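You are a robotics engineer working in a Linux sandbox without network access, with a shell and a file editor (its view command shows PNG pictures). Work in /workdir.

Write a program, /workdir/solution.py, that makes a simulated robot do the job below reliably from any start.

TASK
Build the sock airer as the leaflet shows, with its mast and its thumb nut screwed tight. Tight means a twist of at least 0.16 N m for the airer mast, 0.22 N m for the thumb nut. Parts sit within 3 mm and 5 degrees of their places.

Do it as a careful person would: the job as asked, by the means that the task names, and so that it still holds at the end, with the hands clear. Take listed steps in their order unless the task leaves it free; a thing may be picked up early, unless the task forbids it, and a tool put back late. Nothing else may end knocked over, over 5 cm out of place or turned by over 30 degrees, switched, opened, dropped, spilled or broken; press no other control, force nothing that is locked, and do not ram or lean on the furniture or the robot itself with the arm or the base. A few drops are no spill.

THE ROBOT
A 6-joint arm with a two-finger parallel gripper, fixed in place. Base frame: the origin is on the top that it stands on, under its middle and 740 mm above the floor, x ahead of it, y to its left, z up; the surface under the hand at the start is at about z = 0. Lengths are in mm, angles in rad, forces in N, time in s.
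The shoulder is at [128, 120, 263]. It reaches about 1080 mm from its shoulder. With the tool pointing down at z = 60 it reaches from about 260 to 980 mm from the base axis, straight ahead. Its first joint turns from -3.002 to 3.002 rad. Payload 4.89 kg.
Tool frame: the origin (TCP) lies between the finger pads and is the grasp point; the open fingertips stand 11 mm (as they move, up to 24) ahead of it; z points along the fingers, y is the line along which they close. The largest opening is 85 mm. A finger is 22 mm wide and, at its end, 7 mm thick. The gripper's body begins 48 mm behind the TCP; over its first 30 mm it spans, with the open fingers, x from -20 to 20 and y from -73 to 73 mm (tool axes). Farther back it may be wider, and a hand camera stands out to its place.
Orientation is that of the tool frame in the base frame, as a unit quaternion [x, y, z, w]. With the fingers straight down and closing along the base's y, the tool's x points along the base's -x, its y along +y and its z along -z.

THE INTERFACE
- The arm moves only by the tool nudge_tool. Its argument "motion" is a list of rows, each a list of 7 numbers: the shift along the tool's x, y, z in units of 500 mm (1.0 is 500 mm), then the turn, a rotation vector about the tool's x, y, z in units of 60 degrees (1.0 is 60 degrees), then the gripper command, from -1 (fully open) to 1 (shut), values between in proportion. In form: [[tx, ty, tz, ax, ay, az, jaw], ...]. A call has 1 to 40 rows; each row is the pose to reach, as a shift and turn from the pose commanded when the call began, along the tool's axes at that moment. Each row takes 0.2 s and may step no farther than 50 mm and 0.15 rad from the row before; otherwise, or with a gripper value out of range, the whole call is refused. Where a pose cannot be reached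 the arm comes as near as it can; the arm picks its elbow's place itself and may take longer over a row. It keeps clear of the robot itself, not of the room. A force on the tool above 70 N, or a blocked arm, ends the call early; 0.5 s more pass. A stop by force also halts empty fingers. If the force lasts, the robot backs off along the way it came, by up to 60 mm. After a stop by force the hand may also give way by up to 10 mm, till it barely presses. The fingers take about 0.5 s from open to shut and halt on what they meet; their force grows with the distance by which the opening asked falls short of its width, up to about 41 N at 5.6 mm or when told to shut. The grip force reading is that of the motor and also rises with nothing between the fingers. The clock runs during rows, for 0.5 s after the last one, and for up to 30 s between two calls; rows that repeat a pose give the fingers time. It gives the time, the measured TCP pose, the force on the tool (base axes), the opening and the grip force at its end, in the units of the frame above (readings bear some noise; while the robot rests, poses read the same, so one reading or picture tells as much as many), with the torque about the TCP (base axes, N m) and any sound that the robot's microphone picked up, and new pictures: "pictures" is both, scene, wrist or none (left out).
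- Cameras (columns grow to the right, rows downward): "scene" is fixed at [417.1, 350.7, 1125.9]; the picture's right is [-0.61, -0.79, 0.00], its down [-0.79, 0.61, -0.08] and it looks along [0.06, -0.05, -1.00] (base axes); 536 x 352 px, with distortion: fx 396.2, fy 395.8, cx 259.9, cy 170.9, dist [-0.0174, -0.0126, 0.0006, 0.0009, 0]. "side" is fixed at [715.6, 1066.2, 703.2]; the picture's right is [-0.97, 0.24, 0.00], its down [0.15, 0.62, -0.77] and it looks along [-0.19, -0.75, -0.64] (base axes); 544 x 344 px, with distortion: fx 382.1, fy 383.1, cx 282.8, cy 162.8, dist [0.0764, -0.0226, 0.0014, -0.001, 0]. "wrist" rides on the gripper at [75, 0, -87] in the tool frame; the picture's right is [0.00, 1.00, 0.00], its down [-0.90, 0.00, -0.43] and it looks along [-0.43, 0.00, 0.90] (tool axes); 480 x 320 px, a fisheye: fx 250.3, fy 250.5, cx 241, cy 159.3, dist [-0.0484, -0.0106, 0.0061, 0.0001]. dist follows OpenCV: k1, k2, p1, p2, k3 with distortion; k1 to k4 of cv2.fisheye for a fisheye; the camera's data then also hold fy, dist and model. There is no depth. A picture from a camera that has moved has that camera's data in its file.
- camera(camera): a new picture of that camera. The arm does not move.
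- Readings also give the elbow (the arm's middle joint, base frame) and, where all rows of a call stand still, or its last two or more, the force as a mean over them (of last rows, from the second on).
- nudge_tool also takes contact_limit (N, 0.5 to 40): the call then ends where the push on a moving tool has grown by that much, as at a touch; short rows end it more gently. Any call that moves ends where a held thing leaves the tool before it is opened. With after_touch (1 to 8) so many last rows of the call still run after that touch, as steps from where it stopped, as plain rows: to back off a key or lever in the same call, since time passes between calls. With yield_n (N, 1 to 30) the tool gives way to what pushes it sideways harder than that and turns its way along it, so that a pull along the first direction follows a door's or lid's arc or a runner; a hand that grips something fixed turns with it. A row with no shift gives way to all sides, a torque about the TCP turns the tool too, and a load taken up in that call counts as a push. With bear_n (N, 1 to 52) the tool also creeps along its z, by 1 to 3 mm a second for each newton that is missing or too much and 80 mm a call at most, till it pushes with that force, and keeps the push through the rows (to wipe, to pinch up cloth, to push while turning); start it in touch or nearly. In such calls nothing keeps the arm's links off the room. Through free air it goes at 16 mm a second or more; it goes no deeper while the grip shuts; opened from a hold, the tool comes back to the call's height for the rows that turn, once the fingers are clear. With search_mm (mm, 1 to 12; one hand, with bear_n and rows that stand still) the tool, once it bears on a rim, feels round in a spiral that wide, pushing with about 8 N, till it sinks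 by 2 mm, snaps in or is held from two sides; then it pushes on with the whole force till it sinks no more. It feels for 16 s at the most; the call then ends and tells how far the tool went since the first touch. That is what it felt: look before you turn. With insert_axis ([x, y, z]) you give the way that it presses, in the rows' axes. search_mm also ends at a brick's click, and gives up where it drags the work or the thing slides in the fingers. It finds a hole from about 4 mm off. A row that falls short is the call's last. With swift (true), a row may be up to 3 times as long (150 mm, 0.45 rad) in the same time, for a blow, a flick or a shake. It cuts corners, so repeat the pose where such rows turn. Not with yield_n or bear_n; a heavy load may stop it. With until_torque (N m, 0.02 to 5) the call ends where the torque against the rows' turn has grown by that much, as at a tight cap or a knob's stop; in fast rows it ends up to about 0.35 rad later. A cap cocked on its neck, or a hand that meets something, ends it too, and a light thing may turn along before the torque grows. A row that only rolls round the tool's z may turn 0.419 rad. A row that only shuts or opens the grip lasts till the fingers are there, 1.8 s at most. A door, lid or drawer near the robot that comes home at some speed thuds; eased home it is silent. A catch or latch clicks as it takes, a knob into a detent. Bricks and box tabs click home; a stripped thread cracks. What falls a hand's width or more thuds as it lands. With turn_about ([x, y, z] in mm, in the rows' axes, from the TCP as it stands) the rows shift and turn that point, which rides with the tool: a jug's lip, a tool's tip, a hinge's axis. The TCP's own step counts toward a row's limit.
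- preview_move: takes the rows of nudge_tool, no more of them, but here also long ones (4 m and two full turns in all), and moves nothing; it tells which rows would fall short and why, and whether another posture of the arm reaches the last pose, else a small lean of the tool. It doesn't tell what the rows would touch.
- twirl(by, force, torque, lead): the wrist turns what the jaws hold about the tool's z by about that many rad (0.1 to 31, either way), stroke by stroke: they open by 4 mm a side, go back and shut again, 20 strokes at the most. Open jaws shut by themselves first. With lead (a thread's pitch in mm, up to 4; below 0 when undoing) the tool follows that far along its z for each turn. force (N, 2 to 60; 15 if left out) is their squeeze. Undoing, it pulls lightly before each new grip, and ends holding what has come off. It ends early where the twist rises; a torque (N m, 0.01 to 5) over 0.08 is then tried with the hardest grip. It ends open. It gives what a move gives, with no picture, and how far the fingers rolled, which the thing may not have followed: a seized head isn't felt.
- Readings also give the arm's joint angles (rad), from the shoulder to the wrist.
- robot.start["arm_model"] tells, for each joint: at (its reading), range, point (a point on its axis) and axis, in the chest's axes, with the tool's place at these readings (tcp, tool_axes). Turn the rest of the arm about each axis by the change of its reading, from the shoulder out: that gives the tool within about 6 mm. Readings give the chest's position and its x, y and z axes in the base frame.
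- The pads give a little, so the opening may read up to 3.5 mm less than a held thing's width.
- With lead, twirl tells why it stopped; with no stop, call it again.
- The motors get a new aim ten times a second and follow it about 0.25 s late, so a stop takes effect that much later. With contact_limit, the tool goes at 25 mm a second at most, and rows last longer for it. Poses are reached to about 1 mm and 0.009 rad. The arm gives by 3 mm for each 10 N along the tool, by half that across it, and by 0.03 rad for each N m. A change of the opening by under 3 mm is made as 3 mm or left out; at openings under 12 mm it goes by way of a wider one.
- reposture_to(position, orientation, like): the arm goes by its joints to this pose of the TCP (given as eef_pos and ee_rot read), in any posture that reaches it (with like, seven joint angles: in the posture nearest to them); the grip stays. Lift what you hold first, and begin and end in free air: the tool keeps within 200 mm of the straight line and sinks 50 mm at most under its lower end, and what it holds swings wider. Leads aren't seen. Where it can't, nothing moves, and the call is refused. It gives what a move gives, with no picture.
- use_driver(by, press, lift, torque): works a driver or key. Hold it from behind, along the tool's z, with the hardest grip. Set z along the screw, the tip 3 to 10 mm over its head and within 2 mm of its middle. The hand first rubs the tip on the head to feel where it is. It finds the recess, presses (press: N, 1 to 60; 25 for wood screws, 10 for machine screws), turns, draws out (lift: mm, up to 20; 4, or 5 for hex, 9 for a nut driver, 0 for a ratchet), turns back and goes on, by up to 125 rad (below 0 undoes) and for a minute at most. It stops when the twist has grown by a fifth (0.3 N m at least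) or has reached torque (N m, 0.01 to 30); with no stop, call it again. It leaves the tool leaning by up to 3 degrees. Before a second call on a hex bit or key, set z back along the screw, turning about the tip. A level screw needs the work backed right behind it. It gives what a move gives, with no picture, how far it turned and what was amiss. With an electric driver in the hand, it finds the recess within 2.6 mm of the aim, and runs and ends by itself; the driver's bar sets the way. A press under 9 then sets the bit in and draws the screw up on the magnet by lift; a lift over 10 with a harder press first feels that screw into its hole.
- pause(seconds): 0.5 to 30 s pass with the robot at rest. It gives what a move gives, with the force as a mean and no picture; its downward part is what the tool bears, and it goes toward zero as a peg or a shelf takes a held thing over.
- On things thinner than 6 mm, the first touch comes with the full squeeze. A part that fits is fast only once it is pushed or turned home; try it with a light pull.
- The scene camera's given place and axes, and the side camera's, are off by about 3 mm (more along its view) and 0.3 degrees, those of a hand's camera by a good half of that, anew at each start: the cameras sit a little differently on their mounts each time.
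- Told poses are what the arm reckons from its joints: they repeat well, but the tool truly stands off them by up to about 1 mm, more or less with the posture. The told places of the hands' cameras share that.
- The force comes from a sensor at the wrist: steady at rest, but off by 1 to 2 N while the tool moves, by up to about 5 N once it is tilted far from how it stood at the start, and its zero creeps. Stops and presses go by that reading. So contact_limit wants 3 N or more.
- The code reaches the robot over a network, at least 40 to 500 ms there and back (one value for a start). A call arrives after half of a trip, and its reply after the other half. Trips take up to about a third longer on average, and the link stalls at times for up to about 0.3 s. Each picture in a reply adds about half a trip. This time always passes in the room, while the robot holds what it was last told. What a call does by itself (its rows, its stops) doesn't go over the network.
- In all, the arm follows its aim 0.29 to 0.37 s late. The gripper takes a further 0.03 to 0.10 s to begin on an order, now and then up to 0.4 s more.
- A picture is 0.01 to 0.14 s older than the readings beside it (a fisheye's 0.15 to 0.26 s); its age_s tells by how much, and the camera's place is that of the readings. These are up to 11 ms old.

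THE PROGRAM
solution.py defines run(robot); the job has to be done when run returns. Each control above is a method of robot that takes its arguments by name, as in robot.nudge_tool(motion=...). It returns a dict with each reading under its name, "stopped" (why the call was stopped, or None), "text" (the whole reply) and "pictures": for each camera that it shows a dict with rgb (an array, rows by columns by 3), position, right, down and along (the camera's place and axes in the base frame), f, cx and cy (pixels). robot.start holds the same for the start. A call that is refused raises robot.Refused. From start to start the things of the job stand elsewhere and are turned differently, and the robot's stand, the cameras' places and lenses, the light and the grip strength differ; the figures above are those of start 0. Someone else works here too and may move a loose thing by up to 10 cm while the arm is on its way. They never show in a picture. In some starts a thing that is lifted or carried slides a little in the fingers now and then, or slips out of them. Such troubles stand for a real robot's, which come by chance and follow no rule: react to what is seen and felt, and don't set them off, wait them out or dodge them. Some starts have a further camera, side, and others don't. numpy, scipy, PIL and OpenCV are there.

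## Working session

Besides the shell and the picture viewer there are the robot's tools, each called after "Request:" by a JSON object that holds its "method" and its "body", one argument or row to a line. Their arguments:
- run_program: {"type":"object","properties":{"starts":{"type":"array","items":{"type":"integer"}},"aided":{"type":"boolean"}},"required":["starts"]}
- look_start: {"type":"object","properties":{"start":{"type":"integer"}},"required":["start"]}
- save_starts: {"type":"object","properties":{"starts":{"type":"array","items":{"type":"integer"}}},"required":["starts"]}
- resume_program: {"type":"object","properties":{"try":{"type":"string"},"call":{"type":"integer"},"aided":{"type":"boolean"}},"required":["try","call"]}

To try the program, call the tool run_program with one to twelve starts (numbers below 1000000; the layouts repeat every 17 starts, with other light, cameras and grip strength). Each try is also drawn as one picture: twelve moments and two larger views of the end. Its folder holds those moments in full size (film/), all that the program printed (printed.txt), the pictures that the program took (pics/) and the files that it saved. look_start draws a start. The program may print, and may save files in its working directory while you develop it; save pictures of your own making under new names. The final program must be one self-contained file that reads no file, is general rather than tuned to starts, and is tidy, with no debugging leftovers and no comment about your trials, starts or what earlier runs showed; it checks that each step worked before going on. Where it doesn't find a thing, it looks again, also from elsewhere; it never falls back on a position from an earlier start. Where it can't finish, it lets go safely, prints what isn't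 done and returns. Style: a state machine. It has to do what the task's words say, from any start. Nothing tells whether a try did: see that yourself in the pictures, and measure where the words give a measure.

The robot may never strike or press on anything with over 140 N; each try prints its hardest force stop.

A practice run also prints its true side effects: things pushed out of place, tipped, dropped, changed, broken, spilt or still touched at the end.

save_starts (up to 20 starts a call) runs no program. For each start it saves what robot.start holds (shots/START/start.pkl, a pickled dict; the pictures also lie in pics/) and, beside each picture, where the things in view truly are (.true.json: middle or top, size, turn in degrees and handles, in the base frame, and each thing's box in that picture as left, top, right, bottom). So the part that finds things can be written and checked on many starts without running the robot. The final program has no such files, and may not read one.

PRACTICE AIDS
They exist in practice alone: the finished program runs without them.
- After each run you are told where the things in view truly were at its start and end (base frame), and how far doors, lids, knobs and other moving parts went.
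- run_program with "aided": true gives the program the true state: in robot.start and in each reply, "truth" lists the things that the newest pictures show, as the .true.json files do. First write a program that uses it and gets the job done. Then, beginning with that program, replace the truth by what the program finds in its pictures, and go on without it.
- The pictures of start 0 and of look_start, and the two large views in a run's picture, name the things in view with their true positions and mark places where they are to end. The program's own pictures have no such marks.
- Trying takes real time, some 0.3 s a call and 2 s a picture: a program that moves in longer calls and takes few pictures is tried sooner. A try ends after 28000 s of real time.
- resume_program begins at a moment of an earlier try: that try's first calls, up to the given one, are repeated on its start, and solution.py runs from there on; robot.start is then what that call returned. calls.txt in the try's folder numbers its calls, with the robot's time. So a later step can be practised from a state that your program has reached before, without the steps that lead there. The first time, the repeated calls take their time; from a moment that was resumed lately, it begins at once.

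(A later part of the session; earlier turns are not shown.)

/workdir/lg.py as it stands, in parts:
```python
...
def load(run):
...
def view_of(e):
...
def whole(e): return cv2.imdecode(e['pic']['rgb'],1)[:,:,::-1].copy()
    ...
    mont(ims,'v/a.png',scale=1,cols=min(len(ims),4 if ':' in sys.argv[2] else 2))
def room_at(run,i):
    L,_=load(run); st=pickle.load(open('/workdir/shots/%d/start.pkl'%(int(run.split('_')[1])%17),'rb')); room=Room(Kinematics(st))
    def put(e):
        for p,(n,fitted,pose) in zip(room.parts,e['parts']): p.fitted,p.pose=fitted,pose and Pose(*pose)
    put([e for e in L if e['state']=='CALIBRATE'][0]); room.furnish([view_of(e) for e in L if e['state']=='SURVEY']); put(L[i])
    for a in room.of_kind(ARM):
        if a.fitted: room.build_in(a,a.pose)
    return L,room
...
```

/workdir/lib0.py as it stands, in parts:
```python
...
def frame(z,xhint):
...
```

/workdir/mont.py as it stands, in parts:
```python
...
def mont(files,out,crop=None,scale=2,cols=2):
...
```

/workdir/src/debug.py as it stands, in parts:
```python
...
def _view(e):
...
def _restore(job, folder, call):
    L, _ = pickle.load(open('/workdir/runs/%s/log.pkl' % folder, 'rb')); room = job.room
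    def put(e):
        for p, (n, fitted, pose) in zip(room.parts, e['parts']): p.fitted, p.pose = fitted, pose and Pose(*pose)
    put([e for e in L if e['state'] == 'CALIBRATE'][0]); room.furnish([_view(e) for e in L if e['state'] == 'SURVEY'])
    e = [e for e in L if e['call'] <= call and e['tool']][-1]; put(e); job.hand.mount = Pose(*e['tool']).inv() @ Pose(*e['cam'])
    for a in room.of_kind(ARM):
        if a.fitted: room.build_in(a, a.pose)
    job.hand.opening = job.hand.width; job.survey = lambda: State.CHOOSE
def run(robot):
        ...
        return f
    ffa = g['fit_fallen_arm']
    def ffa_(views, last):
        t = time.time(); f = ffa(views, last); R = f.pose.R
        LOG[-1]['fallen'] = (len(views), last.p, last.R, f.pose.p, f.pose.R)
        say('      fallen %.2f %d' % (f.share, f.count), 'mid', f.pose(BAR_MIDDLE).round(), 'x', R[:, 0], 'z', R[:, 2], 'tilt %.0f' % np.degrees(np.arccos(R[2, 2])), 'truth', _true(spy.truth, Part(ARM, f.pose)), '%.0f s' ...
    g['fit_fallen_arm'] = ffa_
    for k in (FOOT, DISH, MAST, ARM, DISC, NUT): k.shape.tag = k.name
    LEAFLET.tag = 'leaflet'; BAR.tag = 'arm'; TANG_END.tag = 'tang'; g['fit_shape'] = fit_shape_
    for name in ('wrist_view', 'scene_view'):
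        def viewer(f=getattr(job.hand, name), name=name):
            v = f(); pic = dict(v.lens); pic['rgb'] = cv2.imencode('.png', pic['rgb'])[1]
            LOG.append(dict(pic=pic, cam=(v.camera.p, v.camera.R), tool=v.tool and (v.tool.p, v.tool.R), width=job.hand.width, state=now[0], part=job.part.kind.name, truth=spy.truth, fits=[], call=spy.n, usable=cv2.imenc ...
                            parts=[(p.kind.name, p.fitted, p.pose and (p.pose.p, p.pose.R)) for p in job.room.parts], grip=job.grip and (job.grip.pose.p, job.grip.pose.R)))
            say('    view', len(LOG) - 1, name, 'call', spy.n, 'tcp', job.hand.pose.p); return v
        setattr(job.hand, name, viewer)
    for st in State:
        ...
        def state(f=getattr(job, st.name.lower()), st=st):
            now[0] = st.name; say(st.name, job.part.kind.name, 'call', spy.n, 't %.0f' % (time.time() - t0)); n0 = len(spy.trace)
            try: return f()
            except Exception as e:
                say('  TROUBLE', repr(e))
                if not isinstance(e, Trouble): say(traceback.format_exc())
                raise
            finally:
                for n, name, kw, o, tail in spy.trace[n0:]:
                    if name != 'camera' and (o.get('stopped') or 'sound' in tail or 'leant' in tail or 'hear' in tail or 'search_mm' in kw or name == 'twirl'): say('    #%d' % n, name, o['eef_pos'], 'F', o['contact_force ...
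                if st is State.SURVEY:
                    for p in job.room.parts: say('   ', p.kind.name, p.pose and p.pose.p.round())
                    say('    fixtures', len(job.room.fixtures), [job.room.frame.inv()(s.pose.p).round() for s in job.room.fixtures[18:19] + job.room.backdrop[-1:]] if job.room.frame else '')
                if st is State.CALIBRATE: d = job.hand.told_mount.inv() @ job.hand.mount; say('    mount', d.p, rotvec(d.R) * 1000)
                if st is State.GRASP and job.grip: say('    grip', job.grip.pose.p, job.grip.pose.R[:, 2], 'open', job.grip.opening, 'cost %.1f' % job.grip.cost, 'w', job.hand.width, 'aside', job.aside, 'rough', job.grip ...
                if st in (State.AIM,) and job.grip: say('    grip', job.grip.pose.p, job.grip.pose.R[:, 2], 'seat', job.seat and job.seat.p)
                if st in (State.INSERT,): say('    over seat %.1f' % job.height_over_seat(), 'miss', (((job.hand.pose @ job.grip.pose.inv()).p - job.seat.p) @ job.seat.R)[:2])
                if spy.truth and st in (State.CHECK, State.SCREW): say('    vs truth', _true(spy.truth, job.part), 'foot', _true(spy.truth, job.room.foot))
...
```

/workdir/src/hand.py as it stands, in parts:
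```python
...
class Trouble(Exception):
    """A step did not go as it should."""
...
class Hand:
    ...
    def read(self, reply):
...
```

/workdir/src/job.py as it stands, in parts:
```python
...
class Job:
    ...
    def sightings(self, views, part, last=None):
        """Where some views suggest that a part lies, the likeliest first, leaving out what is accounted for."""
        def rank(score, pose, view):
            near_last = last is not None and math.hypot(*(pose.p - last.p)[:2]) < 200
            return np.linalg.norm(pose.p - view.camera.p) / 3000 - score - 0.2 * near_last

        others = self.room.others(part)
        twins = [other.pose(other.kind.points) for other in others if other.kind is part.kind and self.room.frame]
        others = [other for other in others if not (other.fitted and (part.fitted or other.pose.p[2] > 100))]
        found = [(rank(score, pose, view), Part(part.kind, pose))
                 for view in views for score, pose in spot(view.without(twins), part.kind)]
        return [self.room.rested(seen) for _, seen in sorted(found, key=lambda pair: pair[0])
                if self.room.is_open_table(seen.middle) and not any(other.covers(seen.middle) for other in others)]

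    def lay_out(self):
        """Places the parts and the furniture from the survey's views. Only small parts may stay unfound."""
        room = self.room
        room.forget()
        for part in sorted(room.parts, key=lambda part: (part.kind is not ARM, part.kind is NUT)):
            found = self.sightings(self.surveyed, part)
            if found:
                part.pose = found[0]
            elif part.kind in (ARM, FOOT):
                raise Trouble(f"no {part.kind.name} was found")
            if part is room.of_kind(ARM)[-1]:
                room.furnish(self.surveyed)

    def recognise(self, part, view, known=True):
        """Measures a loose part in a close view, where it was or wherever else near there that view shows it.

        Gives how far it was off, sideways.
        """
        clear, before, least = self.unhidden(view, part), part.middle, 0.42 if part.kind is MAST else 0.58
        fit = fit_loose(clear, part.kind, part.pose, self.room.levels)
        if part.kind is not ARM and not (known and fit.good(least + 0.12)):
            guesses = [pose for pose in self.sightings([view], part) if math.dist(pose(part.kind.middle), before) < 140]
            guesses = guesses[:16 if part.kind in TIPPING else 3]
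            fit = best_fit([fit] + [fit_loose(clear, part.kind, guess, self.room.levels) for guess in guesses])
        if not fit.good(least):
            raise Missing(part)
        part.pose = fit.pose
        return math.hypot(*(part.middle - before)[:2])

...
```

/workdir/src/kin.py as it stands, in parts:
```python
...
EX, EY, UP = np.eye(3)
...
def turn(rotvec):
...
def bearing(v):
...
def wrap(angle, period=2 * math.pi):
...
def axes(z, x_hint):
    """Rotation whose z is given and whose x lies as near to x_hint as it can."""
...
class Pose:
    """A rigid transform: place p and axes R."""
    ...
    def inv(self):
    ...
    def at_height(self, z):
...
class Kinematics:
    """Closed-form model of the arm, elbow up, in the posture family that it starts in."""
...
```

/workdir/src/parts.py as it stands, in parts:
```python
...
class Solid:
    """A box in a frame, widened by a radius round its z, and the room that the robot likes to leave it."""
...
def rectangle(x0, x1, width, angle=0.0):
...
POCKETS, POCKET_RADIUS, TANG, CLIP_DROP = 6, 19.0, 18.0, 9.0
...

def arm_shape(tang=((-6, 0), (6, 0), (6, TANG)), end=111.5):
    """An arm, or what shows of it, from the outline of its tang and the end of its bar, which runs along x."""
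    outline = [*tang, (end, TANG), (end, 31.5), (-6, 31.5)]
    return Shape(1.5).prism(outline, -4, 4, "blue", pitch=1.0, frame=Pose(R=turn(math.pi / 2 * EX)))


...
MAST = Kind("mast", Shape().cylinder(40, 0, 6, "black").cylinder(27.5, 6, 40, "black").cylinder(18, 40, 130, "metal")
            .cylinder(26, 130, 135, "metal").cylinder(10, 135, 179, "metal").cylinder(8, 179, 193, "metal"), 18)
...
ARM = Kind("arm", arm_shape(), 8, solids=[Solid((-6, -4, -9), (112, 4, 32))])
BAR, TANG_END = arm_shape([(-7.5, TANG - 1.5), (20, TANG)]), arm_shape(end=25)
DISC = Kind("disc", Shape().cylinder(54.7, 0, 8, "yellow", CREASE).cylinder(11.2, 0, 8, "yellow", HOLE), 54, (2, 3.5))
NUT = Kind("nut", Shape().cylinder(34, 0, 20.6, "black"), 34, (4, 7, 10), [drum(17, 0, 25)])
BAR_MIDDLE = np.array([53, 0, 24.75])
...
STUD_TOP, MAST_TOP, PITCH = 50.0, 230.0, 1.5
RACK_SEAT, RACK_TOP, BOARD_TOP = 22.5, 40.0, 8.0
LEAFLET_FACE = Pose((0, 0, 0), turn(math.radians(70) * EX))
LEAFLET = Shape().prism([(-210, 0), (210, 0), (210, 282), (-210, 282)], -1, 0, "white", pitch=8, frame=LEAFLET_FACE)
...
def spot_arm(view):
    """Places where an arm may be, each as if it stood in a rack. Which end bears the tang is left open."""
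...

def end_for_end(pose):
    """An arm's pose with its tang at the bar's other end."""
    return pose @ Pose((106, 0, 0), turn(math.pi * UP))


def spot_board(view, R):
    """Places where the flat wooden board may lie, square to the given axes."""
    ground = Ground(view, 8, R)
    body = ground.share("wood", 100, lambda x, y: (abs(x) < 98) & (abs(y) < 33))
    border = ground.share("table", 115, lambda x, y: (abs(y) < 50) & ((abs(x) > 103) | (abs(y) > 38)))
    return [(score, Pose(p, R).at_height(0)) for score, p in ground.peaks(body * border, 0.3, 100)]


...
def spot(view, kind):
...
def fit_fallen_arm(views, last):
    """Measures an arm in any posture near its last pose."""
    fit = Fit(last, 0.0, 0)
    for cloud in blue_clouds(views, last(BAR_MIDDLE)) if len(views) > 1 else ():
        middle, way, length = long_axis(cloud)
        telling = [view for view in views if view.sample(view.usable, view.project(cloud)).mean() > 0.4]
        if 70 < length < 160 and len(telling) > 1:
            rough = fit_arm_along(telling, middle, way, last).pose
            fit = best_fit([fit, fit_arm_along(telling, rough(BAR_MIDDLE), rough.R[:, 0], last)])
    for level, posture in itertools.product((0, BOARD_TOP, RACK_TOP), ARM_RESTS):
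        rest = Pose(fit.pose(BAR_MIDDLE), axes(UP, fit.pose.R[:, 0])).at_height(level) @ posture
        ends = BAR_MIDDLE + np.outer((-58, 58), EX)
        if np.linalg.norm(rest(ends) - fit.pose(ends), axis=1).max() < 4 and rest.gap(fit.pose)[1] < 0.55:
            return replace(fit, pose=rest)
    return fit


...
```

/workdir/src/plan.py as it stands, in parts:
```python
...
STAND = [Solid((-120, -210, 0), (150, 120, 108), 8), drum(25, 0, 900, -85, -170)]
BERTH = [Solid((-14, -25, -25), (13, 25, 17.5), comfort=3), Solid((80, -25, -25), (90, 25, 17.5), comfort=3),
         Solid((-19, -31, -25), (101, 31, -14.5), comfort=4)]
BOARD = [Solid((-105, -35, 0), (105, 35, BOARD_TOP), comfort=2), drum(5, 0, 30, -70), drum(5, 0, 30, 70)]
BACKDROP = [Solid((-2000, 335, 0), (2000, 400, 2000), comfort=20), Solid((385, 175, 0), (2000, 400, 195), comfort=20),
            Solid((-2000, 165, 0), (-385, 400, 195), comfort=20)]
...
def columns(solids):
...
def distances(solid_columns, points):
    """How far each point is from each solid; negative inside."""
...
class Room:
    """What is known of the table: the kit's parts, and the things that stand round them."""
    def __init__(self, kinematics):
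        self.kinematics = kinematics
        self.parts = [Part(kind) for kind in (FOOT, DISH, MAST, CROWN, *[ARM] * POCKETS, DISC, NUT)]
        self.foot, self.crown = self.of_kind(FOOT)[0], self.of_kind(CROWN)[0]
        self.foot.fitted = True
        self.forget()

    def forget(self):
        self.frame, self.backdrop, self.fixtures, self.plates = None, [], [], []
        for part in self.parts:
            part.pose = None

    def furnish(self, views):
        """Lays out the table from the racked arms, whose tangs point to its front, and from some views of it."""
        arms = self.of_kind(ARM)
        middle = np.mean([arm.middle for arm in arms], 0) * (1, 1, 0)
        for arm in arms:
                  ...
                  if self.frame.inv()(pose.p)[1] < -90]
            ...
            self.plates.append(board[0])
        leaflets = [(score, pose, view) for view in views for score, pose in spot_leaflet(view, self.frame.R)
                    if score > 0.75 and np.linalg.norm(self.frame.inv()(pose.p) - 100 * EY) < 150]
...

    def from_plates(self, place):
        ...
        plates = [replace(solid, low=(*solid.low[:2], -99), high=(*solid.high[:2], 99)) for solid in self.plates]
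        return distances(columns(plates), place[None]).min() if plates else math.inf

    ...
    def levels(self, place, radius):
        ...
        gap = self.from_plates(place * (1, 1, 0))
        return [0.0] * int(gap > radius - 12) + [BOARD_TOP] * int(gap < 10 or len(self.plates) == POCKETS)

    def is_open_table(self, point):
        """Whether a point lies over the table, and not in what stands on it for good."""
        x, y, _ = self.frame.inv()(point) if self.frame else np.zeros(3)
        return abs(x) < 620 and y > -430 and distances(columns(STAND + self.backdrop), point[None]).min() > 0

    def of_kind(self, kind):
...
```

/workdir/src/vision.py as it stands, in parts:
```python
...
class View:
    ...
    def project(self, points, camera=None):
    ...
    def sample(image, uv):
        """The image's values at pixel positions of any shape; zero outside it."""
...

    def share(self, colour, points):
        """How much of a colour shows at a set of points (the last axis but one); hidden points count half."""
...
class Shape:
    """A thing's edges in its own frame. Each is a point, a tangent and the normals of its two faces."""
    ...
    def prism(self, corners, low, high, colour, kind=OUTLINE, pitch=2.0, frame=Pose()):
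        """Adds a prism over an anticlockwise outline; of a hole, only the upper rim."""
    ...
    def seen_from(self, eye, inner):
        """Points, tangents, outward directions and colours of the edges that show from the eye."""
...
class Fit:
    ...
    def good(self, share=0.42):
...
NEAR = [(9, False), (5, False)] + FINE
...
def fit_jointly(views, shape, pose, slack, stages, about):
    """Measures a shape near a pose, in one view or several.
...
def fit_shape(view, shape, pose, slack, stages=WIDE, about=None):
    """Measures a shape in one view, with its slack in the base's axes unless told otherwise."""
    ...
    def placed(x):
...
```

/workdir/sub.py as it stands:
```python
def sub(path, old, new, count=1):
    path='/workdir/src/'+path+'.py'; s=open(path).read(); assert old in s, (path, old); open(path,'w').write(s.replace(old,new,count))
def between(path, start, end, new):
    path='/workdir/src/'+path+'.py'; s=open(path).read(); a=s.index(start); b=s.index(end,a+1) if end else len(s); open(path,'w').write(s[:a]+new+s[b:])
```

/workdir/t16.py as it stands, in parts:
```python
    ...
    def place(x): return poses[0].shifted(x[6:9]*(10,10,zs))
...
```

View /workdir/v/a.png

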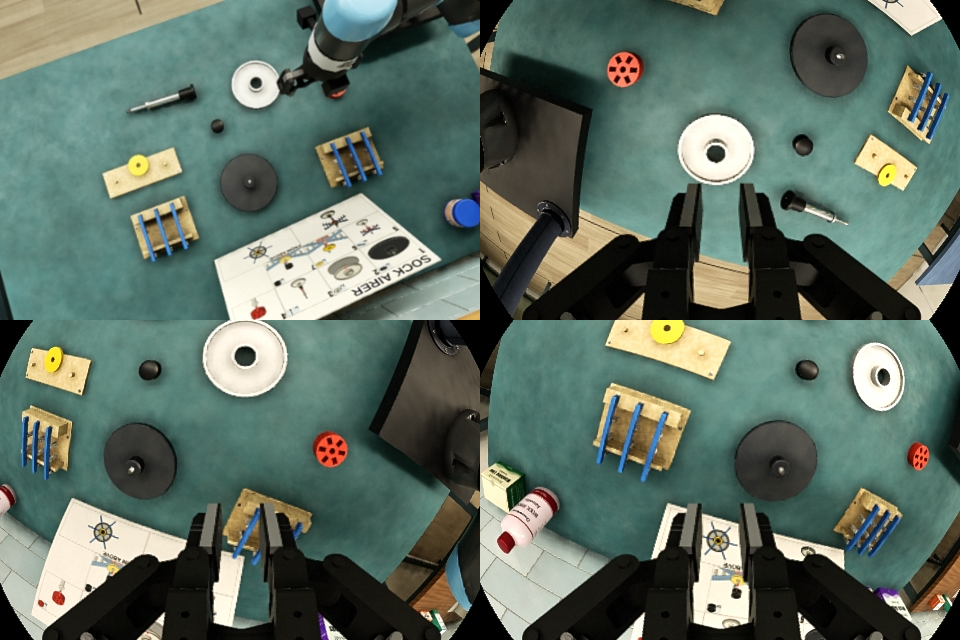

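```bash
cd /workdir && cat > p16.py <<'EOF'
from sub import *
sub('parts','''def arm_shape(tang=((-6, 0), (6, 0), (6, TANG)), end=111.5):
    """An arm, or what shows of it, from the outline of its tang and the end of its bar, which runs along x."""
    outline = [*tang, (end, TANG), (end, 31.5), (-6, 31.5)]
    return Shape(1.5).prism(outline, -4, 4, "blue", pitch=1.0, frame=Pose(R=turn(math.pi / 2 * EX)))
''','''def arm_shape(tang=((-6, 0), (6, 0), (6, TANG)), end=111.5, row=(0.0,)):
    """What shows of an arm or a row of them, from the outline of the tang and the end of the bar, which runs along x."""
    shape, outline = Shape(1.5), [*tang, (end, TANG), (end, 31.5), (-6, 31.5)]
    for y in row:
        shape.prism(outline, -4, 4, "blue", pitch=len(row), frame=Pose(y * EY, turn(math.pi / 2 * EX)))
    return shape
''')
sub('parts','''BAR, TANG_END = arm_shape([(-7.5, TANG - 1.5), (20, TANG)]), arm_shape(end=25)
''','''''')
sub('parts','''RACK_SEAT, RACK_TOP, BOARD_TOP = 22.5, 40.0, 8.0
''','''RACK_SEAT, RACK_TOP, RACK_ROW, BOARD_TOP = 22.5, 40.0, (-42.0, 0.0, 42.0), 8.0
BAR, RACK_BARS = (arm_shape([(-7.5, TANG - 1.5), (20, TANG)], row=row) for row in ([0.0], RACK_ROW))
TANG_END = arm_shape(end=25)
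BOARD_FACE = Shape().prism(rectangle(-105, 105, 70), 0, BOARD_TOP, "wood", pitch=4)
''')
between('parts','def end_for_end','def spot_board','''def find_racks(views, robot_place):
    """The poses of the middle arms of the two racks. A rack holds three arms abreast, their tangs toward the robot."""
    def support(pose):
        x, y, _ = (pose.inv()(middles) - BAR_MIDDLE).T
        return sorted(np.sum((abs(x) < 20) & (abs(y - place) < 13)) for place in RACK_ROW)

    spots, racks = [pose for view in views for _, pose in spot_arm(view)], []
    middles = np.array([pose(BAR_MIDDLE) for pose in spots])
    for pose in sorted(spots, key=support, reverse=True):
        if support(pose)[0] and all(math.dist(pose(BAR_MIDDLE), other(BAR_MIDDLE)) > 130 for other in racks):
            racks.append(pose)
    away = sum(pose(BAR_MIDDLE) - robot_place for pose in racks[:2])
    end_for_end = Pose((106, 0, 0), turn(math.pi * UP))
    return [fit_rack(views, pose if pose.R[:, 0] @ away > 0 else pose @ end_for_end) for pose in racks[:2]]


def fit_rack(views, guess):
    """Measures the arms in a rack, in the hand camera's views that show them well."""
    about, slack = Pose(guess(BAR_MIDDLE)), (8, 8, 0, 0, 0, 0.04)
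    clear = [view for view in views if view.tool and view.shows(guess(RACK_BARS.edges[:, 0])) > 0.5
             and fit_jointly([view], RACK_BARS, guess, slack, NEAR[1:], about).good()]
    return fit_jointly(clear, RACK_BARS, guess, slack, NEAR[1:], about).pose if clear else guess


''')
sub('parts','view.sample(view.usable, view.project(cloud)).mean() > 0.4','view.shows(cloud) > 0.4')
sub('vision','''    def share(self, colour, points):''','''    def shows(self, points):
        """The share of some points that are not hidden."""
        return self.sample(self.usable, self.project(points)).mean()

    def share(self, colour, points):''')
between('plan','    def furnish(self, views):','        leaflets = [','''    def furnish(self, racks, views):
        """Lays out the table from its two racks of arms, and from some views of it."""
        berths = [rack @ Pose(y * EY) for rack in racks for y in RACK_ROW]
        for arm, berth in zip(self.of_kind(ARM), berths):
            arm.pose = berth
        middle = np.mean([rack(BAR_MIDDLE) for rack in racks], 0)
        self.frame = Pose(middle, axes(UP, -sum(rack.R[:, 1] for rack in racks))).at_height(0)
        self.backdrop = [solid.placed(self.frame) for solid in BACKDROP]
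        self.fixtures = [solid.placed(rack) for rack in racks for solid in RACK]
        self.plates = [RACK[0].placed(rack) for rack in racks]
        boards = [(score, pose, view) for view in views for score, pose in spot_board(view, self.frame.R)
                  if self.frame.inv()(pose.p)[1] < -90]
        if boards:
            _, pose, view = max(boards, key=lambda spot: spot[0])
            pose = fit_shape(view, BOARD_FACE, pose, (12, 12, 0, 0, 0, 0.02), NEAR).pose
            self.fixtures += [solid.placed(pose) for solid in BOARD]
            self.plates.append(BOARD[0].placed(pose))
''')
between('plan','BERTH = [','BOARD = [','''RACK = [Solid((-19, -72, -25), (101, 72, -14.5), comfort=4), Solid((-14, -67, -25), (13, 67, 17.5), comfort=3),
        Solid((80, -67, -25), (90, 67, 17.5), comfort=3)]
''')
sub('plan','''        self.forget()

    def forget(self):
        self.frame, self.backdrop, self.fixtures, self.plates = None, [], [], []
        for part in self.parts:
            part.pose = None
''','''        self.frame, self.backdrop, self.fixtures, self.plates = None, [], [], []
''')
sub('plan','''        return distances(columns(plates), place[None]).min() if plates else math.inf''','''        return distances(columns(plates), place[None]).min()''')
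sub('plan','len(self.plates) == POCKETS','len(self.plates) < 3')
sub('plan','''self.frame.inv()(point) if self.frame else np.zeros(3)''','''self.frame.inv()(point)''')
between('job','''        room = self.room
        room.forget()''','''    def recognise''','''        racks = find_racks(self.surveyed, self.hand.kinematics.origin)
        if len(racks) < 2:
            raise Trouble("the racks of arms were not found")
        for part in self.room.parts:
            part.pose = None
        self.room.furnish(racks, self.surveyed)
        for part in self.room.parts:
            part.pose = part.pose or next(iter(self.sightings(self.surveyed, part)), None)
        if self.room.foot.pose is None:
            raise Trouble("the foot was not found")

''')
sub('job',' if other.kind is part.kind and self.room.frame]',' if other.kind is part.kind]')
sub('debug','''room.furnish([_view(e) for e in L if e['state'] == 'SURVEY'])''','''sv = [_view(e) for e in L if e['state'] == 'SURVEY']; e = [e for e in L if e['tool']][-1]
    for v in sv: v.camera = v.tool @ Pose(*e['tool']).inv() @ Pose(*e['cam']) if v.tool else v.camera
    room.furnish(find_racks(sv, room.kinematics.origin), sv)''')
sub('debug','job.room.fixtures[18:19]','job.room.fixtures[6:7]')
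sub('debug',"LEAFLET.tag = 'leaflet';","LEAFLET.tag = 'leaflet'; BOARD_FACE.tag = 'board';")
s=open('lg.py').read()
s=s.replace("""put([e for e in L if e['state']=='CALIBRATE'][0]); room.furnish([view_of(e) for e in L if e['state']=='SURVEY']); put(L[i])""","""sv=survey_views(L); room.furnish(find_racks(sv,room.kinematics.origin),sv); put(L[i])""")
s=s.replace("def room_at","""def survey_views(L):
    e=[e for e in L if e['tool']][-1]; mount=Pose(*e['tool']).inv()@Pose(*e['cam']); views=[view_of(e) for e in L if e['state']=='SURVEY']
    for v in views:
        if v.tool: v.camera=v.tool@mount
    return views
def room_at""")
open('lg.py','w').write(s)
EOF
python3 p16.py; cat > t52.py <<'EOF'
from lg import *
import json,time
for d in sorted(glob.glob('runs/033*')+glob.glob('runs/039*')+glob.glob('runs/040*')):
    n=int(d.split('start')[1]); run=d[5:8]+'_%d'%n
    L,_=load(run); st=pickle.load(open('/workdir/shots/%d/start.pkl'%(n%17),'rb')); room=Room(Kinematics(st))
    T={}
    for f in glob.glob('shots/%d/pics/*.true.json'%(n%17)):
        for t in json.load(open(f))['things']:
            if t['name']=='airer arm': T[tuple(np.round(t['centre'],-1))]=t
    T=list(T.values())
    def err():
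        out=[]
        for a in room.of_kind(ARM):
            m=a.pose((53,0,11)); t=min(T,key=lambda t:np.linalg.norm(m-t['centre'])); dd=(m-t['centre'])@a.pose.R
            out.append((abs(dd[0]),abs(dd[1]),abs(np.degrees(wrap(bearing(a.pose.R[:,0])-np.radians(t['yaw']))))))
        return np.max(out,0).round(1)
    raw=[view_of(e) for e in L if e['state']=='SURVEY']; room.furnish(find_racks(raw,room.kinematics.origin),raw); e0=err()
    views=survey_views(L)
    t0=time.time(); room.furnish(find_racks(views,room.kinematics.origin),views); print(run,e0,err(),'%.1f s'%(time.time()-t0), 'board',room.frame.inv()(room.fixtures[6].pose.p).round()[:2] if len(room.fixtures)>6 else None, room.frame.inv()(room.backdrop[-1].pose.p).round()[:2])
EOF
python3 t52.py
```

```text
033_18 [3.3 2.7 0.4] [2.7 1.1 0.3] 1.5 s board [ 275. -164.] [ 0. 80.]
033_23 [3.3 2.  0.4] [2.2 0.2 0.4] 1.3 s board [ 275. -164.] [ 0. 80.]
033_26 [1.9 1.5 0.3] [1.9 1.4 0.3] 1.6 s board [ 277. -164.] [11. 85.]
033_34 [6.1 2.9 0.7] [3.5 1.5 0.8] 1.6 s board [ 274. -163.] [-23.  98.]
033_36 [8.7 2.6 0.5] [1.3 1.1 0.3] 1.4 s board [ 276. -165.] [  6. 103.]
033_39 [3.  1.8 0.6] [1.2 1.  0.5] 1.5 s board [ 277. -164.] [ 22. 102.]
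033_42 [3.9 2.3 0.3] [2.7 1.6 0.6] 1.3 s board [ 280. -161.] [ 48. 105.]
033_44 [2.6 1.8 0.8] [1.4 1.  0.4] 1.3 s board [ 276. -164.] [ 41. 108.]
033_46 [1.7 4.  0.3] [0.7 0.7 0.2] 1.5 s board [ 276. -164.] [ -7. 121.]
033_47 [1.4 2.9 0.7] [1.2 0.5 0.4] 1.5 s board [ 260. -162.] [-64. 123.]
033_49 [3.5 1.1 0.5] [1.9 0.7 0.2] 1.4 s board [ 278. -163.] [-62. 105.]
033_50 [1.5 2.1 0.3] [2.1 1.8 0.4] 1.4 s board [ 278. -165.] [ 40. 107.]
039_51 [0.4 1.4 0.6] [0.6 1.5 0.7] 1.3 s board [ 277. -162.] [-30.  94.]
039_52 [4.4 6.9 0.5] [2.1 2.5 0.7] 1.3 s board [ 274. -164.] [-49.  98.]
039_53 [1.  2.6 0.4] [1.6 1.6 0.5] 1.7 s board [ 276. -163.] [ 1. 98.]
039_54 [2.4 4.  0.1] [1.6 1.6 0.8] 1.5 s board [ 278. -162.] [ -8. 103.]
039_55 [4.1 3.3 0.4] [13.8  1.4  0.6] 1.4 s board [ 276. -170.] [ 52. 104.]
039_56 [2.5 2.2 0.3] [3.3 2.1 0.2] 1.5 s board [ 276. -166.] [ 18. 103.]
039_57 [1.9 0.6 0.9] [2.3 1.8 0.7] 1.3 s board [ 274. -164.] [ 0. 80.]
039_58 [3.8 2.2 0.8] [2.2 1.8 0.4] 1.5 s board [ 276. -165.] [-15.  82.]
039_59 [4.1 3.2 0.7] [2.2 0.9 0.4] 1.4 s board [ 278. -164.] [ 46. 105.]
039_60 [2.2 4.8 0.3] [1.5 3.  0.4] 1.4 s board [ 276. -164.] [ 7. 76.]
039_61 [2.5 2.1 0.7] [1.9 2.5 0.9] 1.4 s board [ 281. -164.] [ 39. 103.]
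039_63 [1.2 2.8 0.1] [0.3 2.8 0.4] 1.4 s board [ 276. -164.] [-15. 122.]
040_52 [4.4 6.9 0.6] [2.4 2.2 0.8] 1.5 s board [ 275. -163.] [-49.  98.]
040_56 [2.2 2.  0.2] [3.2 1.9 0.2] 1.5 s board [ 276. -166.] [ 18. 103.]
040_62 [3.7 4.  0.4] [2.6 1.  0.4] 1.3 s board [ 273. -157.] [  6. 105.]
040_64 [19.   5.   0.3] [18.8  1.4  0.3] 1.5 s board [ 254. -173.] [-69. 113.]
040_65 [5.2 1.8 0.5] [1.5 2.2 0.6] 1.4 s board [ 276. -162.] [ 0. 80.]
040_66 [2.5 1.  0.6] [2.7 2.1 1.1] 1.4 s board [ 276. -163.] [-65. 110.]
040_67 [2.  3.7 0.2] [1.5 2.3 1.1] 1.5 s board [ 279. -164.] [ 38. 111.]
040_68 [5.6 1.5 0.5] [1.7 3.8 0.5] 1.4 s board [ 275. -163.] [-20.  96.]
040_69 [1.1 4.4 0.4] [1.7 1.2 0.5] 1.3 s board [ 275. -166.] [-43.  99.]
040_70 [2.5 7.5 0.1] [1.5 0.5 0.3] 1.5 s board [ 275. -166.] [ -1. 113.]
040_71 [1.4 4.5 1. ] [17.9  0.7  0.6] 1.4 s board [ 278. -154.] [ -7. 106.]
040_72 [2.2 5.3 0.4] [1.  0.9 0.4] 1.6 s board [ 276. -163.] [ 48. 114.]
```

```bash
cd /workdir && cat > p17.py <<'EOF'
from sub import *
between('parts','def find_racks','def fit_rack','''def find_racks(views, robot_place):
    """The poses of the middle arms of the two racks. A rack holds three arms abreast, their tangs toward the robot."""
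    def offsets(pose):
        local = pose.inv()(middles) - BAR_MIDDLE
        return [off[(abs(off) < (20, 13, 9)).all(1)] for off in (local - y * EY for y in RACK_ROW)]

    spots, racks = [pose for view in views for _, pose in spot_arm(view)], []
    middles = np.array([pose(BAR_MIDDLE) for pose in spots])
    for pose in sorted(spots, key=lambda pose: sorted(map(len, offsets(pose))), reverse=True):
        if all(map(len, offsets(pose))) and all(math.dist(pose(BAR_MIDDLE), rack(BAR_MIDDLE)) > 130 for rack in racks):
            racks.append(pose @ Pose(np.median(np.vstack(offsets(pose)), 0)))
    away = sum(rack(BAR_MIDDLE) - robot_place for rack in racks[:2])
    end_for_end = Pose((106, 0, 0), turn(math.pi * UP))
    return [fit_rack(views, rack if rack.R[:, 0] @ away > 0 else rack @ end_for_end) for rack in racks[:2]]


''')
sub('plan','(12, 12, 0, 0, 0, 0.02), NEAR).pose','(20, 20, 0, 0, 0, 0.02)).pose')
EOF
python3 p17.py; python3 t52.py | awk '{printf "%s   %s", $0, (NR%2?"":"\n")}' | sed 's/ [0-9.]* s board//g'
```

```text
033_18 [3.3 2.7 0.4] [2.7 1.1 0.3] [ 275. -164.] [ 0. 80.]   033_23 [3.3 2.  0.4] [2.2 0.2 0.4] [ 275. -164.] [ 0. 80.]   
033_26 [1.9 1.5 0.3] [1.9 1.4 0.3] [ 277. -164.] [11. 85.]   033_34 [6.1 2.9 0.7] [3.5 1.5 0.8] [ 274. -163.] [-23.  98.]   
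033_36 [2.7 2.6 0.5] [1.3 1.1 0.3] [ 276. -165.] [  6. 103.]   033_39 [3.  1.8 0.6] [1.2 1.  0.5] [ 277. -164.] [ 22. 102.]   
033_42 [3.8 2.3 0.3] [2.6 1.6 0.6] [ 280. -162.] [ 48. 105.]   033_44 [2.7 1.6 0.9] [1.4 1.  0.4] [ 276. -164.] [ 41. 108.]   
033_46 [1.7 4.  0.3] [0.7 0.7 0.2] [ 276. -164.] [ -7. 121.]   033_47 [1.4 2.9 0.7] [1.2 0.5 0.4] [ 260. -162.] [-63. 123.]   
033_49 [3.5 1.1 0.5] [1.9 0.7 0.2] [ 278. -163.] [-62. 104.]   033_50 [1.5 2.1 0.3] [2.1 1.8 0.4] [ 278. -165.] [ 40. 107.]   
039_51 [0.4 1.4 0.6] [0.7 1.4 0.7] [ 277. -162.] [-30.  94.]   039_52 [4.4 6.9 0.5] [2.1 2.4 0.6] [ 274. -164.] [-49.  99.]   
039_53 [1.2 2.6 0.4] [1.6 1.6 0.5] [ 276. -163.] [ 1. 98.]   039_54 [2.4 4.  0.1] [1.6 1.6 0.8] [ 278. -162.] [ -8. 103.]   
039_55 [6.5 3.3 0.6] [3.  0.9 1. ] [ 277. -162.] [ 52. 111.]   039_56 [2.4 2.2 0.3] [3.3 2.1 0.2] [ 276. -166.] [ 18. 103.]   
039_57 [1.9 0.7 0.7] [2.2 1.8 0.6] [ 264. -164.] [ 0. 80.]   039_58 [3.5 2.3 0.7] [2.2 1.8 0.4] [ 276. -165.] [-15.  82.]   
039_59 [4.1 3.2 0.7] [2.2 0.9 0.5] [ 278. -164.] [ 46. 105.]   039_60 [2.2 4.8 0.3] [1.5 3.  0.4] [ 276. -165.] [ 7. 76.]   
039_61 [2.4 2.1 0.8] [1.9 2.4 0.9] [ 281. -164.] [ 39. 103.]   039_63 [1.2 2.8 0.1] [0.4 2.8 0.4] [ 276. -164.] [-15. 122.]   
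040_52 [4.3 6.9 0.6] [2.4 2.2 0.8] [ 275. -163.] [-49.  98.]   040_56 [2.2 2.  0.3] [3.2 1.9 0.2] [ 277. -166.] [ 18. 103.]   
040_62 [3.7 4.  0.4] [2.5 1.  0.5] [ 282. -157.] [  6. 105.]   040_64 [1.4 5.1 0.4] [2.3 1.4 0.3] [ 263. -164.] [-70. 122.]   
040_65 [5.2 1.8 0.5] [1.5 2.2 0.6] [ 276. -163.] [-0. 80.]   040_66 [2.5 1.  0.5] [2.7 2.1 1.1] [ 276. -163.] [-65. 110.]   
040_67 [4.4 3.5 4.2] [1.5 2.3 1.1] [ 279. -164.] [ 38. 111.]   040_68 [5.6 1.5 0.5] [1.7 3.8 0.5] [ 275. -163.] [-21.  96.]   
040_69 [1.2 4.4 0.4] [1.7 1.2 0.5] [ 275. -166.] [-43.  99.]   040_70 [2.5 7.5 0.2] [1.5 0.5 0.3] [ 275. -166.] [ -1. 113.]   
040_71 [1.5 4.5 1. ] [1.  0.7 0.3] [ 278. -163.] [-7. 98.]   040_72 [2.1 5.3 0.4] [1.  0.9 0.4] [ 276. -163.] [ 48. 114.]   
```

```bash
cd /workdir; awk '/LOOK mast/{f=1} f{print} /LOOK crown/{exit}' runs/040_start67/log.txt | cut -c1-150 | grep -v "RECOVER" | awk '/fit mast/{n++; last=$0; next} {if(last){print last; last=""} print}' | head -100
```

```text
LOOK mast call 45 t 129
    view 15 wrist_view call 48 tcp [314.3  53.   94.7]
      fit mast 0.53 136 moved [ 2.76 -1.25 -0.32] [-0.1 -0.2 -0.1] at [196.  101.1  27.7]
GRASP mast call 48 t 134
  TROUBLE Trouble('there is no room to take it')
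CHOOSE mast call 50 t 139
LOOK mast call 50 t 139
    view 16 wrist_view call 52 tcp [330.7  55.8 149.9]
      fit mast 0.58 159 moved [ 1.33 -0.07 -0.15] [-0.  -0.  -0.2] at [194.6 102.   27.9]
GRASP mast call 52 t 143
  TROUBLE Trouble('there is no room to take it')
CHOOSE mast call 54 t 148
LOOK mast call 54 t 148
    view 17 wrist_view call 56 tcp [330.5  55.8 150.4]
      fit mast 0.59 161 moved [ 0.73 -0.17 -0.08] [-0.1 -0.1 -0. ] at [194.2 102.1  27.9]
GRASP mast call 56 t 152
    view 18 wrist_view call 59 tcp [295.7  60.4  40.1]
      fit mast 0.49 110 moved [ 2.07 -0.89 -0.25] [ 0.   0.1 -0.1] at [195.8 101.3  27.8]
    grip [ 15.97   0.   110.81] [-0.94  0.   -0.34] open 36 cost 1.4 w 17.7 aside False rough False
AIM mast call 62 t 160
    view 19 wrist_view call 64 tcp [500.2 299.7 185.4]
      fit mast 0.69 113 moved [ 2.68 -1.42  6.34] [ 0.4 -0.3 -0.3] at [486.2 358.9  83.1]
      fit foot 0.81 86 moved [0.59 3.04 0.  ] [0. 0. 0.] at [505.5 286.2   0. ]
    grip [ 24.67   1.09 116.41] [-0.94  0.   -0.34] seat [505.49 286.25  42.  ]
INSERT mast call 64 t 165
    #74 nudge_tool [498.1, 309.8, 160.4] F [-0.2, -2.5, -1.4] w 17.7 | stopped in row 3: the force on the tool changed by as much as was asked; th 
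    #75 nudge_tool [498.7, 310.4, 159.5] F [-3.1, -3.5, 5.9] w 17.7 |  // mean force: [-0.47, -2.89, 4.99] / the tool went since the first touch: [0.1
    over seat 1.2 miss [-0.15 -0.48]
RELEASE mast call 75 t 201
CHECK mast call 78 t 205
    view 20 wrist_view call 79 tcp [486.1 355.9 175.4]
      fit mast 0.19 53 moved [-0.    1.17 -1.64] [-0.2  0.5 -0. ] at [505.5 287.4  40.4]
    view 21 wrist_view call 81 tcp [505.3 286.9 305.5]
      fit mast 0.16 26 moved [ 0.43 -1.23  2.15] [-0.4  0.8  0. ] at [505.9 285.   44.1]
    view 22 wrist_view call 83 tcp [505.7 286.6 305. ]
      fit mast 0.18 26 moved [ 1.94  1.2  -1.68] [0.1 0.3 0. ] at [507.4 287.4  40.3]
  TROUBLE Missing('the mast is not where it was')
SEEK mast call 85 t 216
    view 23 scene_view call 86 tcp [505.2 286.4 320.3]
    view 24 wrist_view call 89 tcp [449.5 182.5 320.5]
    view 25 wrist_view call 92 tcp [449.7 182.3 320.5]
    view 26 wrist_view call 94 tcp [711.5 306.  320.4]
    view 27 wrist_view call 97 tcp [711.8 305.2 320.3]
    view 28 scene_view call 98 tcp [711.8 305.2 320.3]
    view 29 wrist_view call 100 tcp [464.4 412.2 150.4]
      fit mast 0.46 137 moved [ 0.55 -3.71  0.4 ] [-0.2 -0.1 -0.4] at [484.5 336.4  28.4]
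LOOK mast call 100 t 238
    view 30 wrist_view call 103 tcp [445.9 444.4 101.8]
      fit mast 0.18 49 moved [ 5.55  4.95 -0.48] [0.  0.  0.3] at [345.2 310.6  27.5]
GRASP mast call 103 t 244
    view 31 wrist_view call 106 tcp [455.6 410.4  31.9]
      fit mast 0.53 113 moved [ 0.54 -3.56  0.37] [-0.4 -0.2 -0.4] at [485.1 329.6  28.4]
    grip [13.16  0.   79.79] [-0.94  0.   -0.34] open 36 cost 0.2 w 17.7 aside False rough False
AIM mast call 109 t 252
    view 32 wrist_view call 112 tcp [501.9 299.2 154.2]
      fit mast 0.51 66 moved [-1.7   6.2   7.45] [ 1.4  0.3 -0.1] at [488.2 347.9  77.9]
      fit foot 0.79 102 moved [ 0.28 -0.45  0.  ] [0. 0. 0.] at [505.8 285.8   0. ]
    grip [16.52 -0.07 90.03] [-0.95  0.   -0.32] seat [505.77 285.8   42.  ]
INSERT mast call 112 t 259
  TROUBLE Trouble('it met no seat')
    over seat -7.1 miss [-0.31  0.19]
AIM mast call 120 t 268
    view 33 wrist_view call 122 tcp [501.8 302.1 165. ]
      fit mast 0.56 90 moved [-1.16  1.7  -0.17] [-1.7 -0.5 -0.1] at [487.7 351.2  71.6]
      fit foot 0.79 99 moved [0.06 0.04 0.  ] [0. 0. 0.] at [505.8 285.8   0. ]
    grip [ 6.9   0.35 83.52] [-0.98 -0.   -0.22] seat [505.83 285.84  42.  ]
INSERT mast call 122 t 271
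    #128 nudge_tool [502.6, 292.1, 131.6] F [0.8, -3.3, -2.7] w 17.7 | stopped in row 3: the force on the tool changed by as much as was asked; th 
    #129 nudge_tool [503.9, 286.6, 122.2] F [-0.2, -3.5, -2.6] w 17.7 | stopped in row 3: it sank and bears again, or is held from two sides; the c //
    over seat -3.3 miss [-5.73  2.24]
RELEASE mast call 129 t 290
CHECK mast call 131 t 291
    view 34 wrist_view call 132 tcp [479.5 328.8 132.9]
      fit mast 0.82 215 moved [-0.25 -0.95 -1.29] [-0.1  0.1 -0. ] at [505.6 284.9  40.7]
SCREW mast call 132 t 292
    view 35 wrist_view call 134 tcp [505.9 285.6 290. ]
      fit foot 0.99 143 moved [-1.08  0.45  0.  ] [0. 0. 0.] at [504.7 286.3   0. ]
    view 36 wrist_view call 151 tcp [505.5 284.3 290.1]
      fit foot 1.00 136 moved [-2.05 -1.61  0.  ] [0. 0. 0.] at [502.7 284.7   0. ]
    view 37 wrist_view call 152 tcp [505.5 284.3 290.1]
      fit mast 0.80 119 moved [ 0.16 -0.39  2.67] [-0.  0. -0.] at [502.9 284.3  38.7]
    #136 nudge_tool [505.0, 285.8, 187.2] F [-1.6, -0.2, 1.1] w 40.3 | stopped in row 19: the force on the tool changed by as much as was asked; t 
    #147 twirl [505.6, 284.1, 184.3] F [-1.2, 0.1, -0.1] w 38.3 |  // mean force: [-1.26, 0.02, 0.01] / fingers rolled: 16.93 / strokes: 6 
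    #148 twirl [506.1, 284.3, 182.5] F [-0.7, 0.3, -0.7] w 38.3 | the twist at the wrist rose to the torque asked for // mean force: [-0.77, 0.28, -0.
CHOOSE mast call 152 t 407
LOOK crown call 152 t 407
```

```bash
cd /workdir && awk '/AIM mast/{f=1} f{print} /INSERT mast/{exit}' runs/040_start67/log.txt | cut -c1-150; python3 - <<'EOF'
from lg import *
L,_=load('40_67')
def ov(i,k):
    e=L[i]; v=view_of(e); f=e['fits'][k]; im=cv2.resize(whole(e),None,fx=2,fy=2,interpolation=cv2.INTER_CUBIC)
    for pose,col in ((Pose(f[1],f[2]),(0,255,0)),(Pose(f[3],f[4]),(255,0,255))):
        pt=MAST.shape.seen_from(pose.inv()(v.camera.p),False)[0]
        for u in (v.project(pose(pt))*2+.5).round().astype(int): cv2.circle(im,tuple(u),0,col,1)
    return im[100:560,330:630]
mont([ov(18,-1),ov(19,1),ov(32,1),ov(33,0)],'v/a.png',scale=1,cols=4)
EOF
```

```text
AIM mast call 62 t 160
    view 19 wrist_view call 64 tcp [500.2 299.7 185.4]
      fit mast 0.72 103 moved [ 0.63  1.32 -0.23] [ 0.3  0.  -0. ] at [484.1 361.6  92.5]
      fit mast 0.73 103 moved [0.3  2.38 2.31] [ 0.9  0.2 -0. ] at [483.8 362.7  95.1]
      fit mast 0.65 102 moved [0.53 1.4  7.76] [ 3.4  0.8 -0. ] at [484.  361.7  92.5]
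      fit mast 0.69 113 moved [ 2.68 -1.42  6.34] [ 0.4 -0.3 -0.3] at [486.2 358.9  83.1]
      fit foot 0.81 86 moved [0.59 3.04 0.  ] [0. 0. 0.] at [505.5 286.2   0. ]
    grip [ 24.67   1.09 116.41] [-0.94  0.   -0.34] seat [505.49 286.25  42.  ]
INSERT mast call 64 t 165
```

View /workdir/v/a.png

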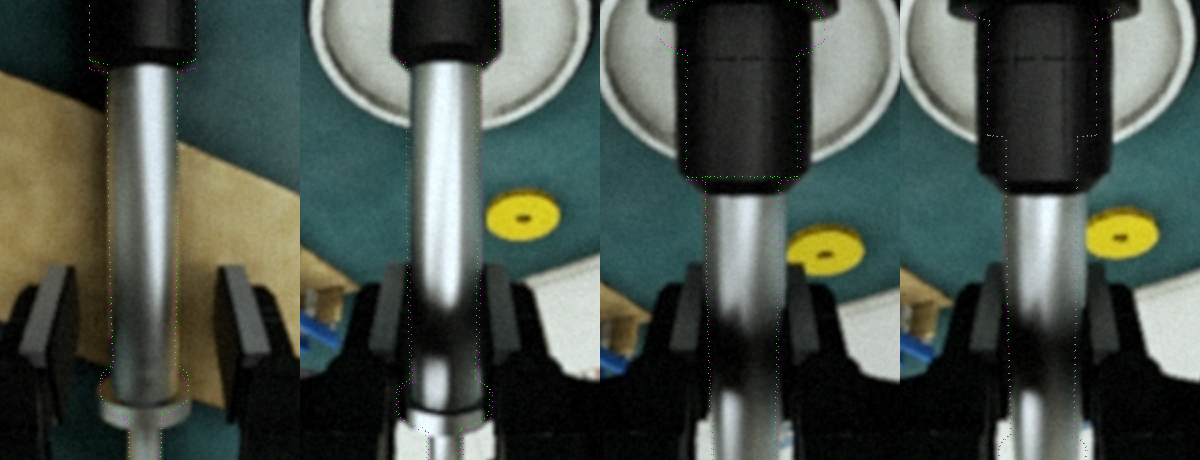

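```bash
cd /workdir && cat > t53.py <<'EOF'
import glob,re,sys,numpy as np
kind=sys.argv[1]
for d in sorted(glob.glob('runs/031*')+glob.glob('runs/033*')+glob.glob('runs/039*')+glob.glob('runs/04*')):
    st=None; g=None; out=[]
    for l in open(d+'/log.txt'):
        if not l.startswith(' '): st,k=l.split()[:2]; continue
        if k!=kind: continue
        m=re.match(r'    grip \[(.*?)\] \[(.*?)\]',l)
        if m:
            p,z=np.array(m[1].split(),float),np.array(m[2].split(),float)
            if st=='GRASP': g=p,z
            elif st=='AIM' and g: out.append('g %s %s -> %s %.0f'%(g[0].round().astype(int),round(np.degrees(np.arcsin(np.clip(z[2],-1,1)))),(p-g[0]).round(1),np.degrees(np.linalg.norm(z-g[1]))))
        if st=='INSERT' and 'SEARCH' in l: out.append('S')
        m=re.match(r'    over seat (\S+) miss \[(.*?)\]',l)
        if m: out.append('| %s %s'%(m[1],np.array(m[2].split(),float).round(1)))
    print(d[5:].replace('start',''),re.sub(r' +',' ',' '.join(out)))
EOF
python3 t53.py mast
```

```text
031_18 g [13 0 80] -20 -> [-0.1 0.1 0.3] 0 S | 12.9 [-0.9 -0.2] g [13 0 80] -20 -> [-0.2 -0. 0.1] 0 | 0.3 [-0.4 -0.5]
031_20 g [13 0 80] -20 -> [0.1 0. 0. ] 0 | -0.1 [ 0.1 -0.4]
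031_21 g [13 0 80] -20 -> [-0. 0. -0.2] 0 | -0.5 [-0.7 -0.2]
031_23 g [13 0 80] -20 -> [ 0.1 -0.1 0.1] 0 | -0.5 [0.8 0. ]
031_24 g [13 0 80] -17 -> [ 1.9 0.2 -1.6] 3 | -0.3 [-0.3 -0.3]
031_25 g [11 0 88] 10 -> [-0.1 0.7 -0.3] 0 | -1.3 [0.1 0.2]
031_26 
031_27 g [13 0 80] -22 -> [2.6 0.2 1.9] 2 S | -1.6 [-2.1 -0.3]
031_28 g [10 0 66] -20 -> [-0. -0.4 0.2] 0 | -0.8 [-0.7 0.5]
031_29 g [13 0 80] -20 -> [-0.2 -0. 0.6] 0 | -0.7 [0.7 0. ]
031_31 g [17 0 65] -10 -> [0.6 1.4 0.3] 1 S | 0.1 [-0.5 3.3]
031_33 g [ 15 0 114] -36 -> [0.1 0.2 3.7] 7 | -0.2 [-0.7 -0. ]
033_18 g [13 0 80] -20 -> [-0.1 0.2 0.1] 0 | -0.3 [ 0.4 -0.1]
033_23 g [13 0 80] -20 -> [-0.1 -0.1 0.2] 0 | -0.4 [-1. 0.]
033_26 g [15 8 62] 0 -> [-0.2 -0.1 1.6] 0 | -0.6 [-0.9 0.3]
033_34 g [13 0 80] -20 -> [ 0. 0.4 -0.2] 0 | -1.0 [-0.2 -0.2]
033_36 g [13 0 67] -20 -> [ 0. 0.3 -0.1] 0 | -0.3 [0.4 0. ]
033_39 g [13 0 80] -20 -> [ 0.1 0. -0.2] 0 | -0.7 [-0.8 0.2]
033_42 g [16 -4 78] -10 -> [ 0.1 -0.1 -0.2] 0 S | -0.4 [-4.1 2.2]
033_44 g [13 0 80] -20 -> [0.1 0.3 0.1] 0 S | -0.8 [-0.1 -0.1]
033_46 g [10 0 79] -20 -> [-0. 0.1 0.1] 0 | -0.4 [-0.4 -0.1]
033_47 g [14 0 88] 10 -> [-0.2 0.2 0.2] 1 | -0.7 [-1.1 -0.1]
033_49 g [13 0 80] -20 -> [-0.2 0.1 0.3] 0 | -0.8 [-0.5 -0.1]
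033_50 g [ 15 0 114] -30 -> [-0.1 1. -0.5] 0 S | -0.9 [ 3.2 -0. ]
039_51 g [13 0 80] -21 -> [-0.8 -0.2 0.3] 1 | -1.0 [ 0.4 -0.2]
039_52 g [13 0 80] -20 -> [0.1 0.3 0.4] 0 | -0.3 [-0.2 -0.4]
039_53 g [13 0 67] -20 -> [ 0.1 -0.5 -0. ] 0 | -0.6 [-0.1 -0.4]
039_54 g [10 0 79] -20 -> [-2.2 0.1 -0.5] 1 | -0.7 [0.7 0.5]
039_55 g [13 0 80] -20 -> [0.1 0.5 0.3] 0 | -1.4 [-1.1 -0.1]
039_56 g [10 0 79] -20 -> [-0.1 1.1 -0.7] 0 S | -0.8 [-1.2 -0.1]
039_57 g [10 0 80] -30 -> [ 0.1 -0. -0.4] 0 | -1.4 [-0.6 0. ]
039_58 g [10 0 79] -20 -> [-0.2 0.9 0.3] 0 | -0.5 [ 1.3 -0.3]
039_59 g [16 -4 78] -10 -> [0.1 0.3 0. ] 1 S | -0.3 [-0.6 0.1]
039_60 g [14 8 78] -10 -> [ 1.2 1.1 -0.5] 0 S | -0.6 [-0.2 -0.2]
039_61 g [13 0 80] -20 -> [-0. -0.1 0.5] 0 | -0.4 [0.1 0.6]
039_63 g [13 0 80] -20 -> [-0.3 0.5 -0. ] 0 | -0.6 [-1.3 -0.2]
040_52 g [13 0 80] -20 -> [ 0. 0.2 -0.1] 0 | -0.2 [ 0.1 -0.4]
040_56 g [10 0 79] -20 -> [-0.2 0.7 -0.1] 0 S | -1.1 [-1.2 0.2]
040_62 g [11 0 64] -7 -> [ 0.8 0.4 -0.1] 2 S | -1.1 [1.7 0.3]
040_64 g [14 0 77] -10 -> [-0. -0.2 -0.5] 1 | -0.5 [-0.9 -0.1]
040_65 g [14 0 64] -10 -> [-0.1 0.6 -0.5] 1 S | 0.8 [-4. -0.8]
040_66 g [13 0 80] -20 -> [ 0.1 0.3 -0.2] 0 | -0.7 [-0.5 -0.5]
040_67 g [ 16 0 111] -20 -> [8.7 1.1 5.6] 0 S | 1.2 [-0.2 -0.5] g [13 0 80] -19 -> [ 3.4 -0.1 10.2] 1 | -7.1 [-0.3 0.2] g [13 0 80] -13 -> [-6.3 0.4 3.7] 7 S | -3.3 [-5.7 2.2]
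040_68 g [10 0 79] -20 -> [-2.2 1. -0.7] 0 | -0.5 [ 0.7 -0.5]
040_69 g [13 0 80] -20 -> [ 0. 0.2 -0.8] 0 | -0.6 [-0. 0.3]
040_70 g [13 0 67] -18 -> [ 3.5 0.1 -0.1] 2 S | -0.6 [-1.3 0.1]
040_71 g [13 0 80] -20 -> [-0. 0.2 0.3] 0 | -0.5 [-0. -0.4]
040_72 g [13 0 80] -20 -> [-1.9 0.2 -0.4] 1 | -0.6 [ 1.2 -0.3]
```

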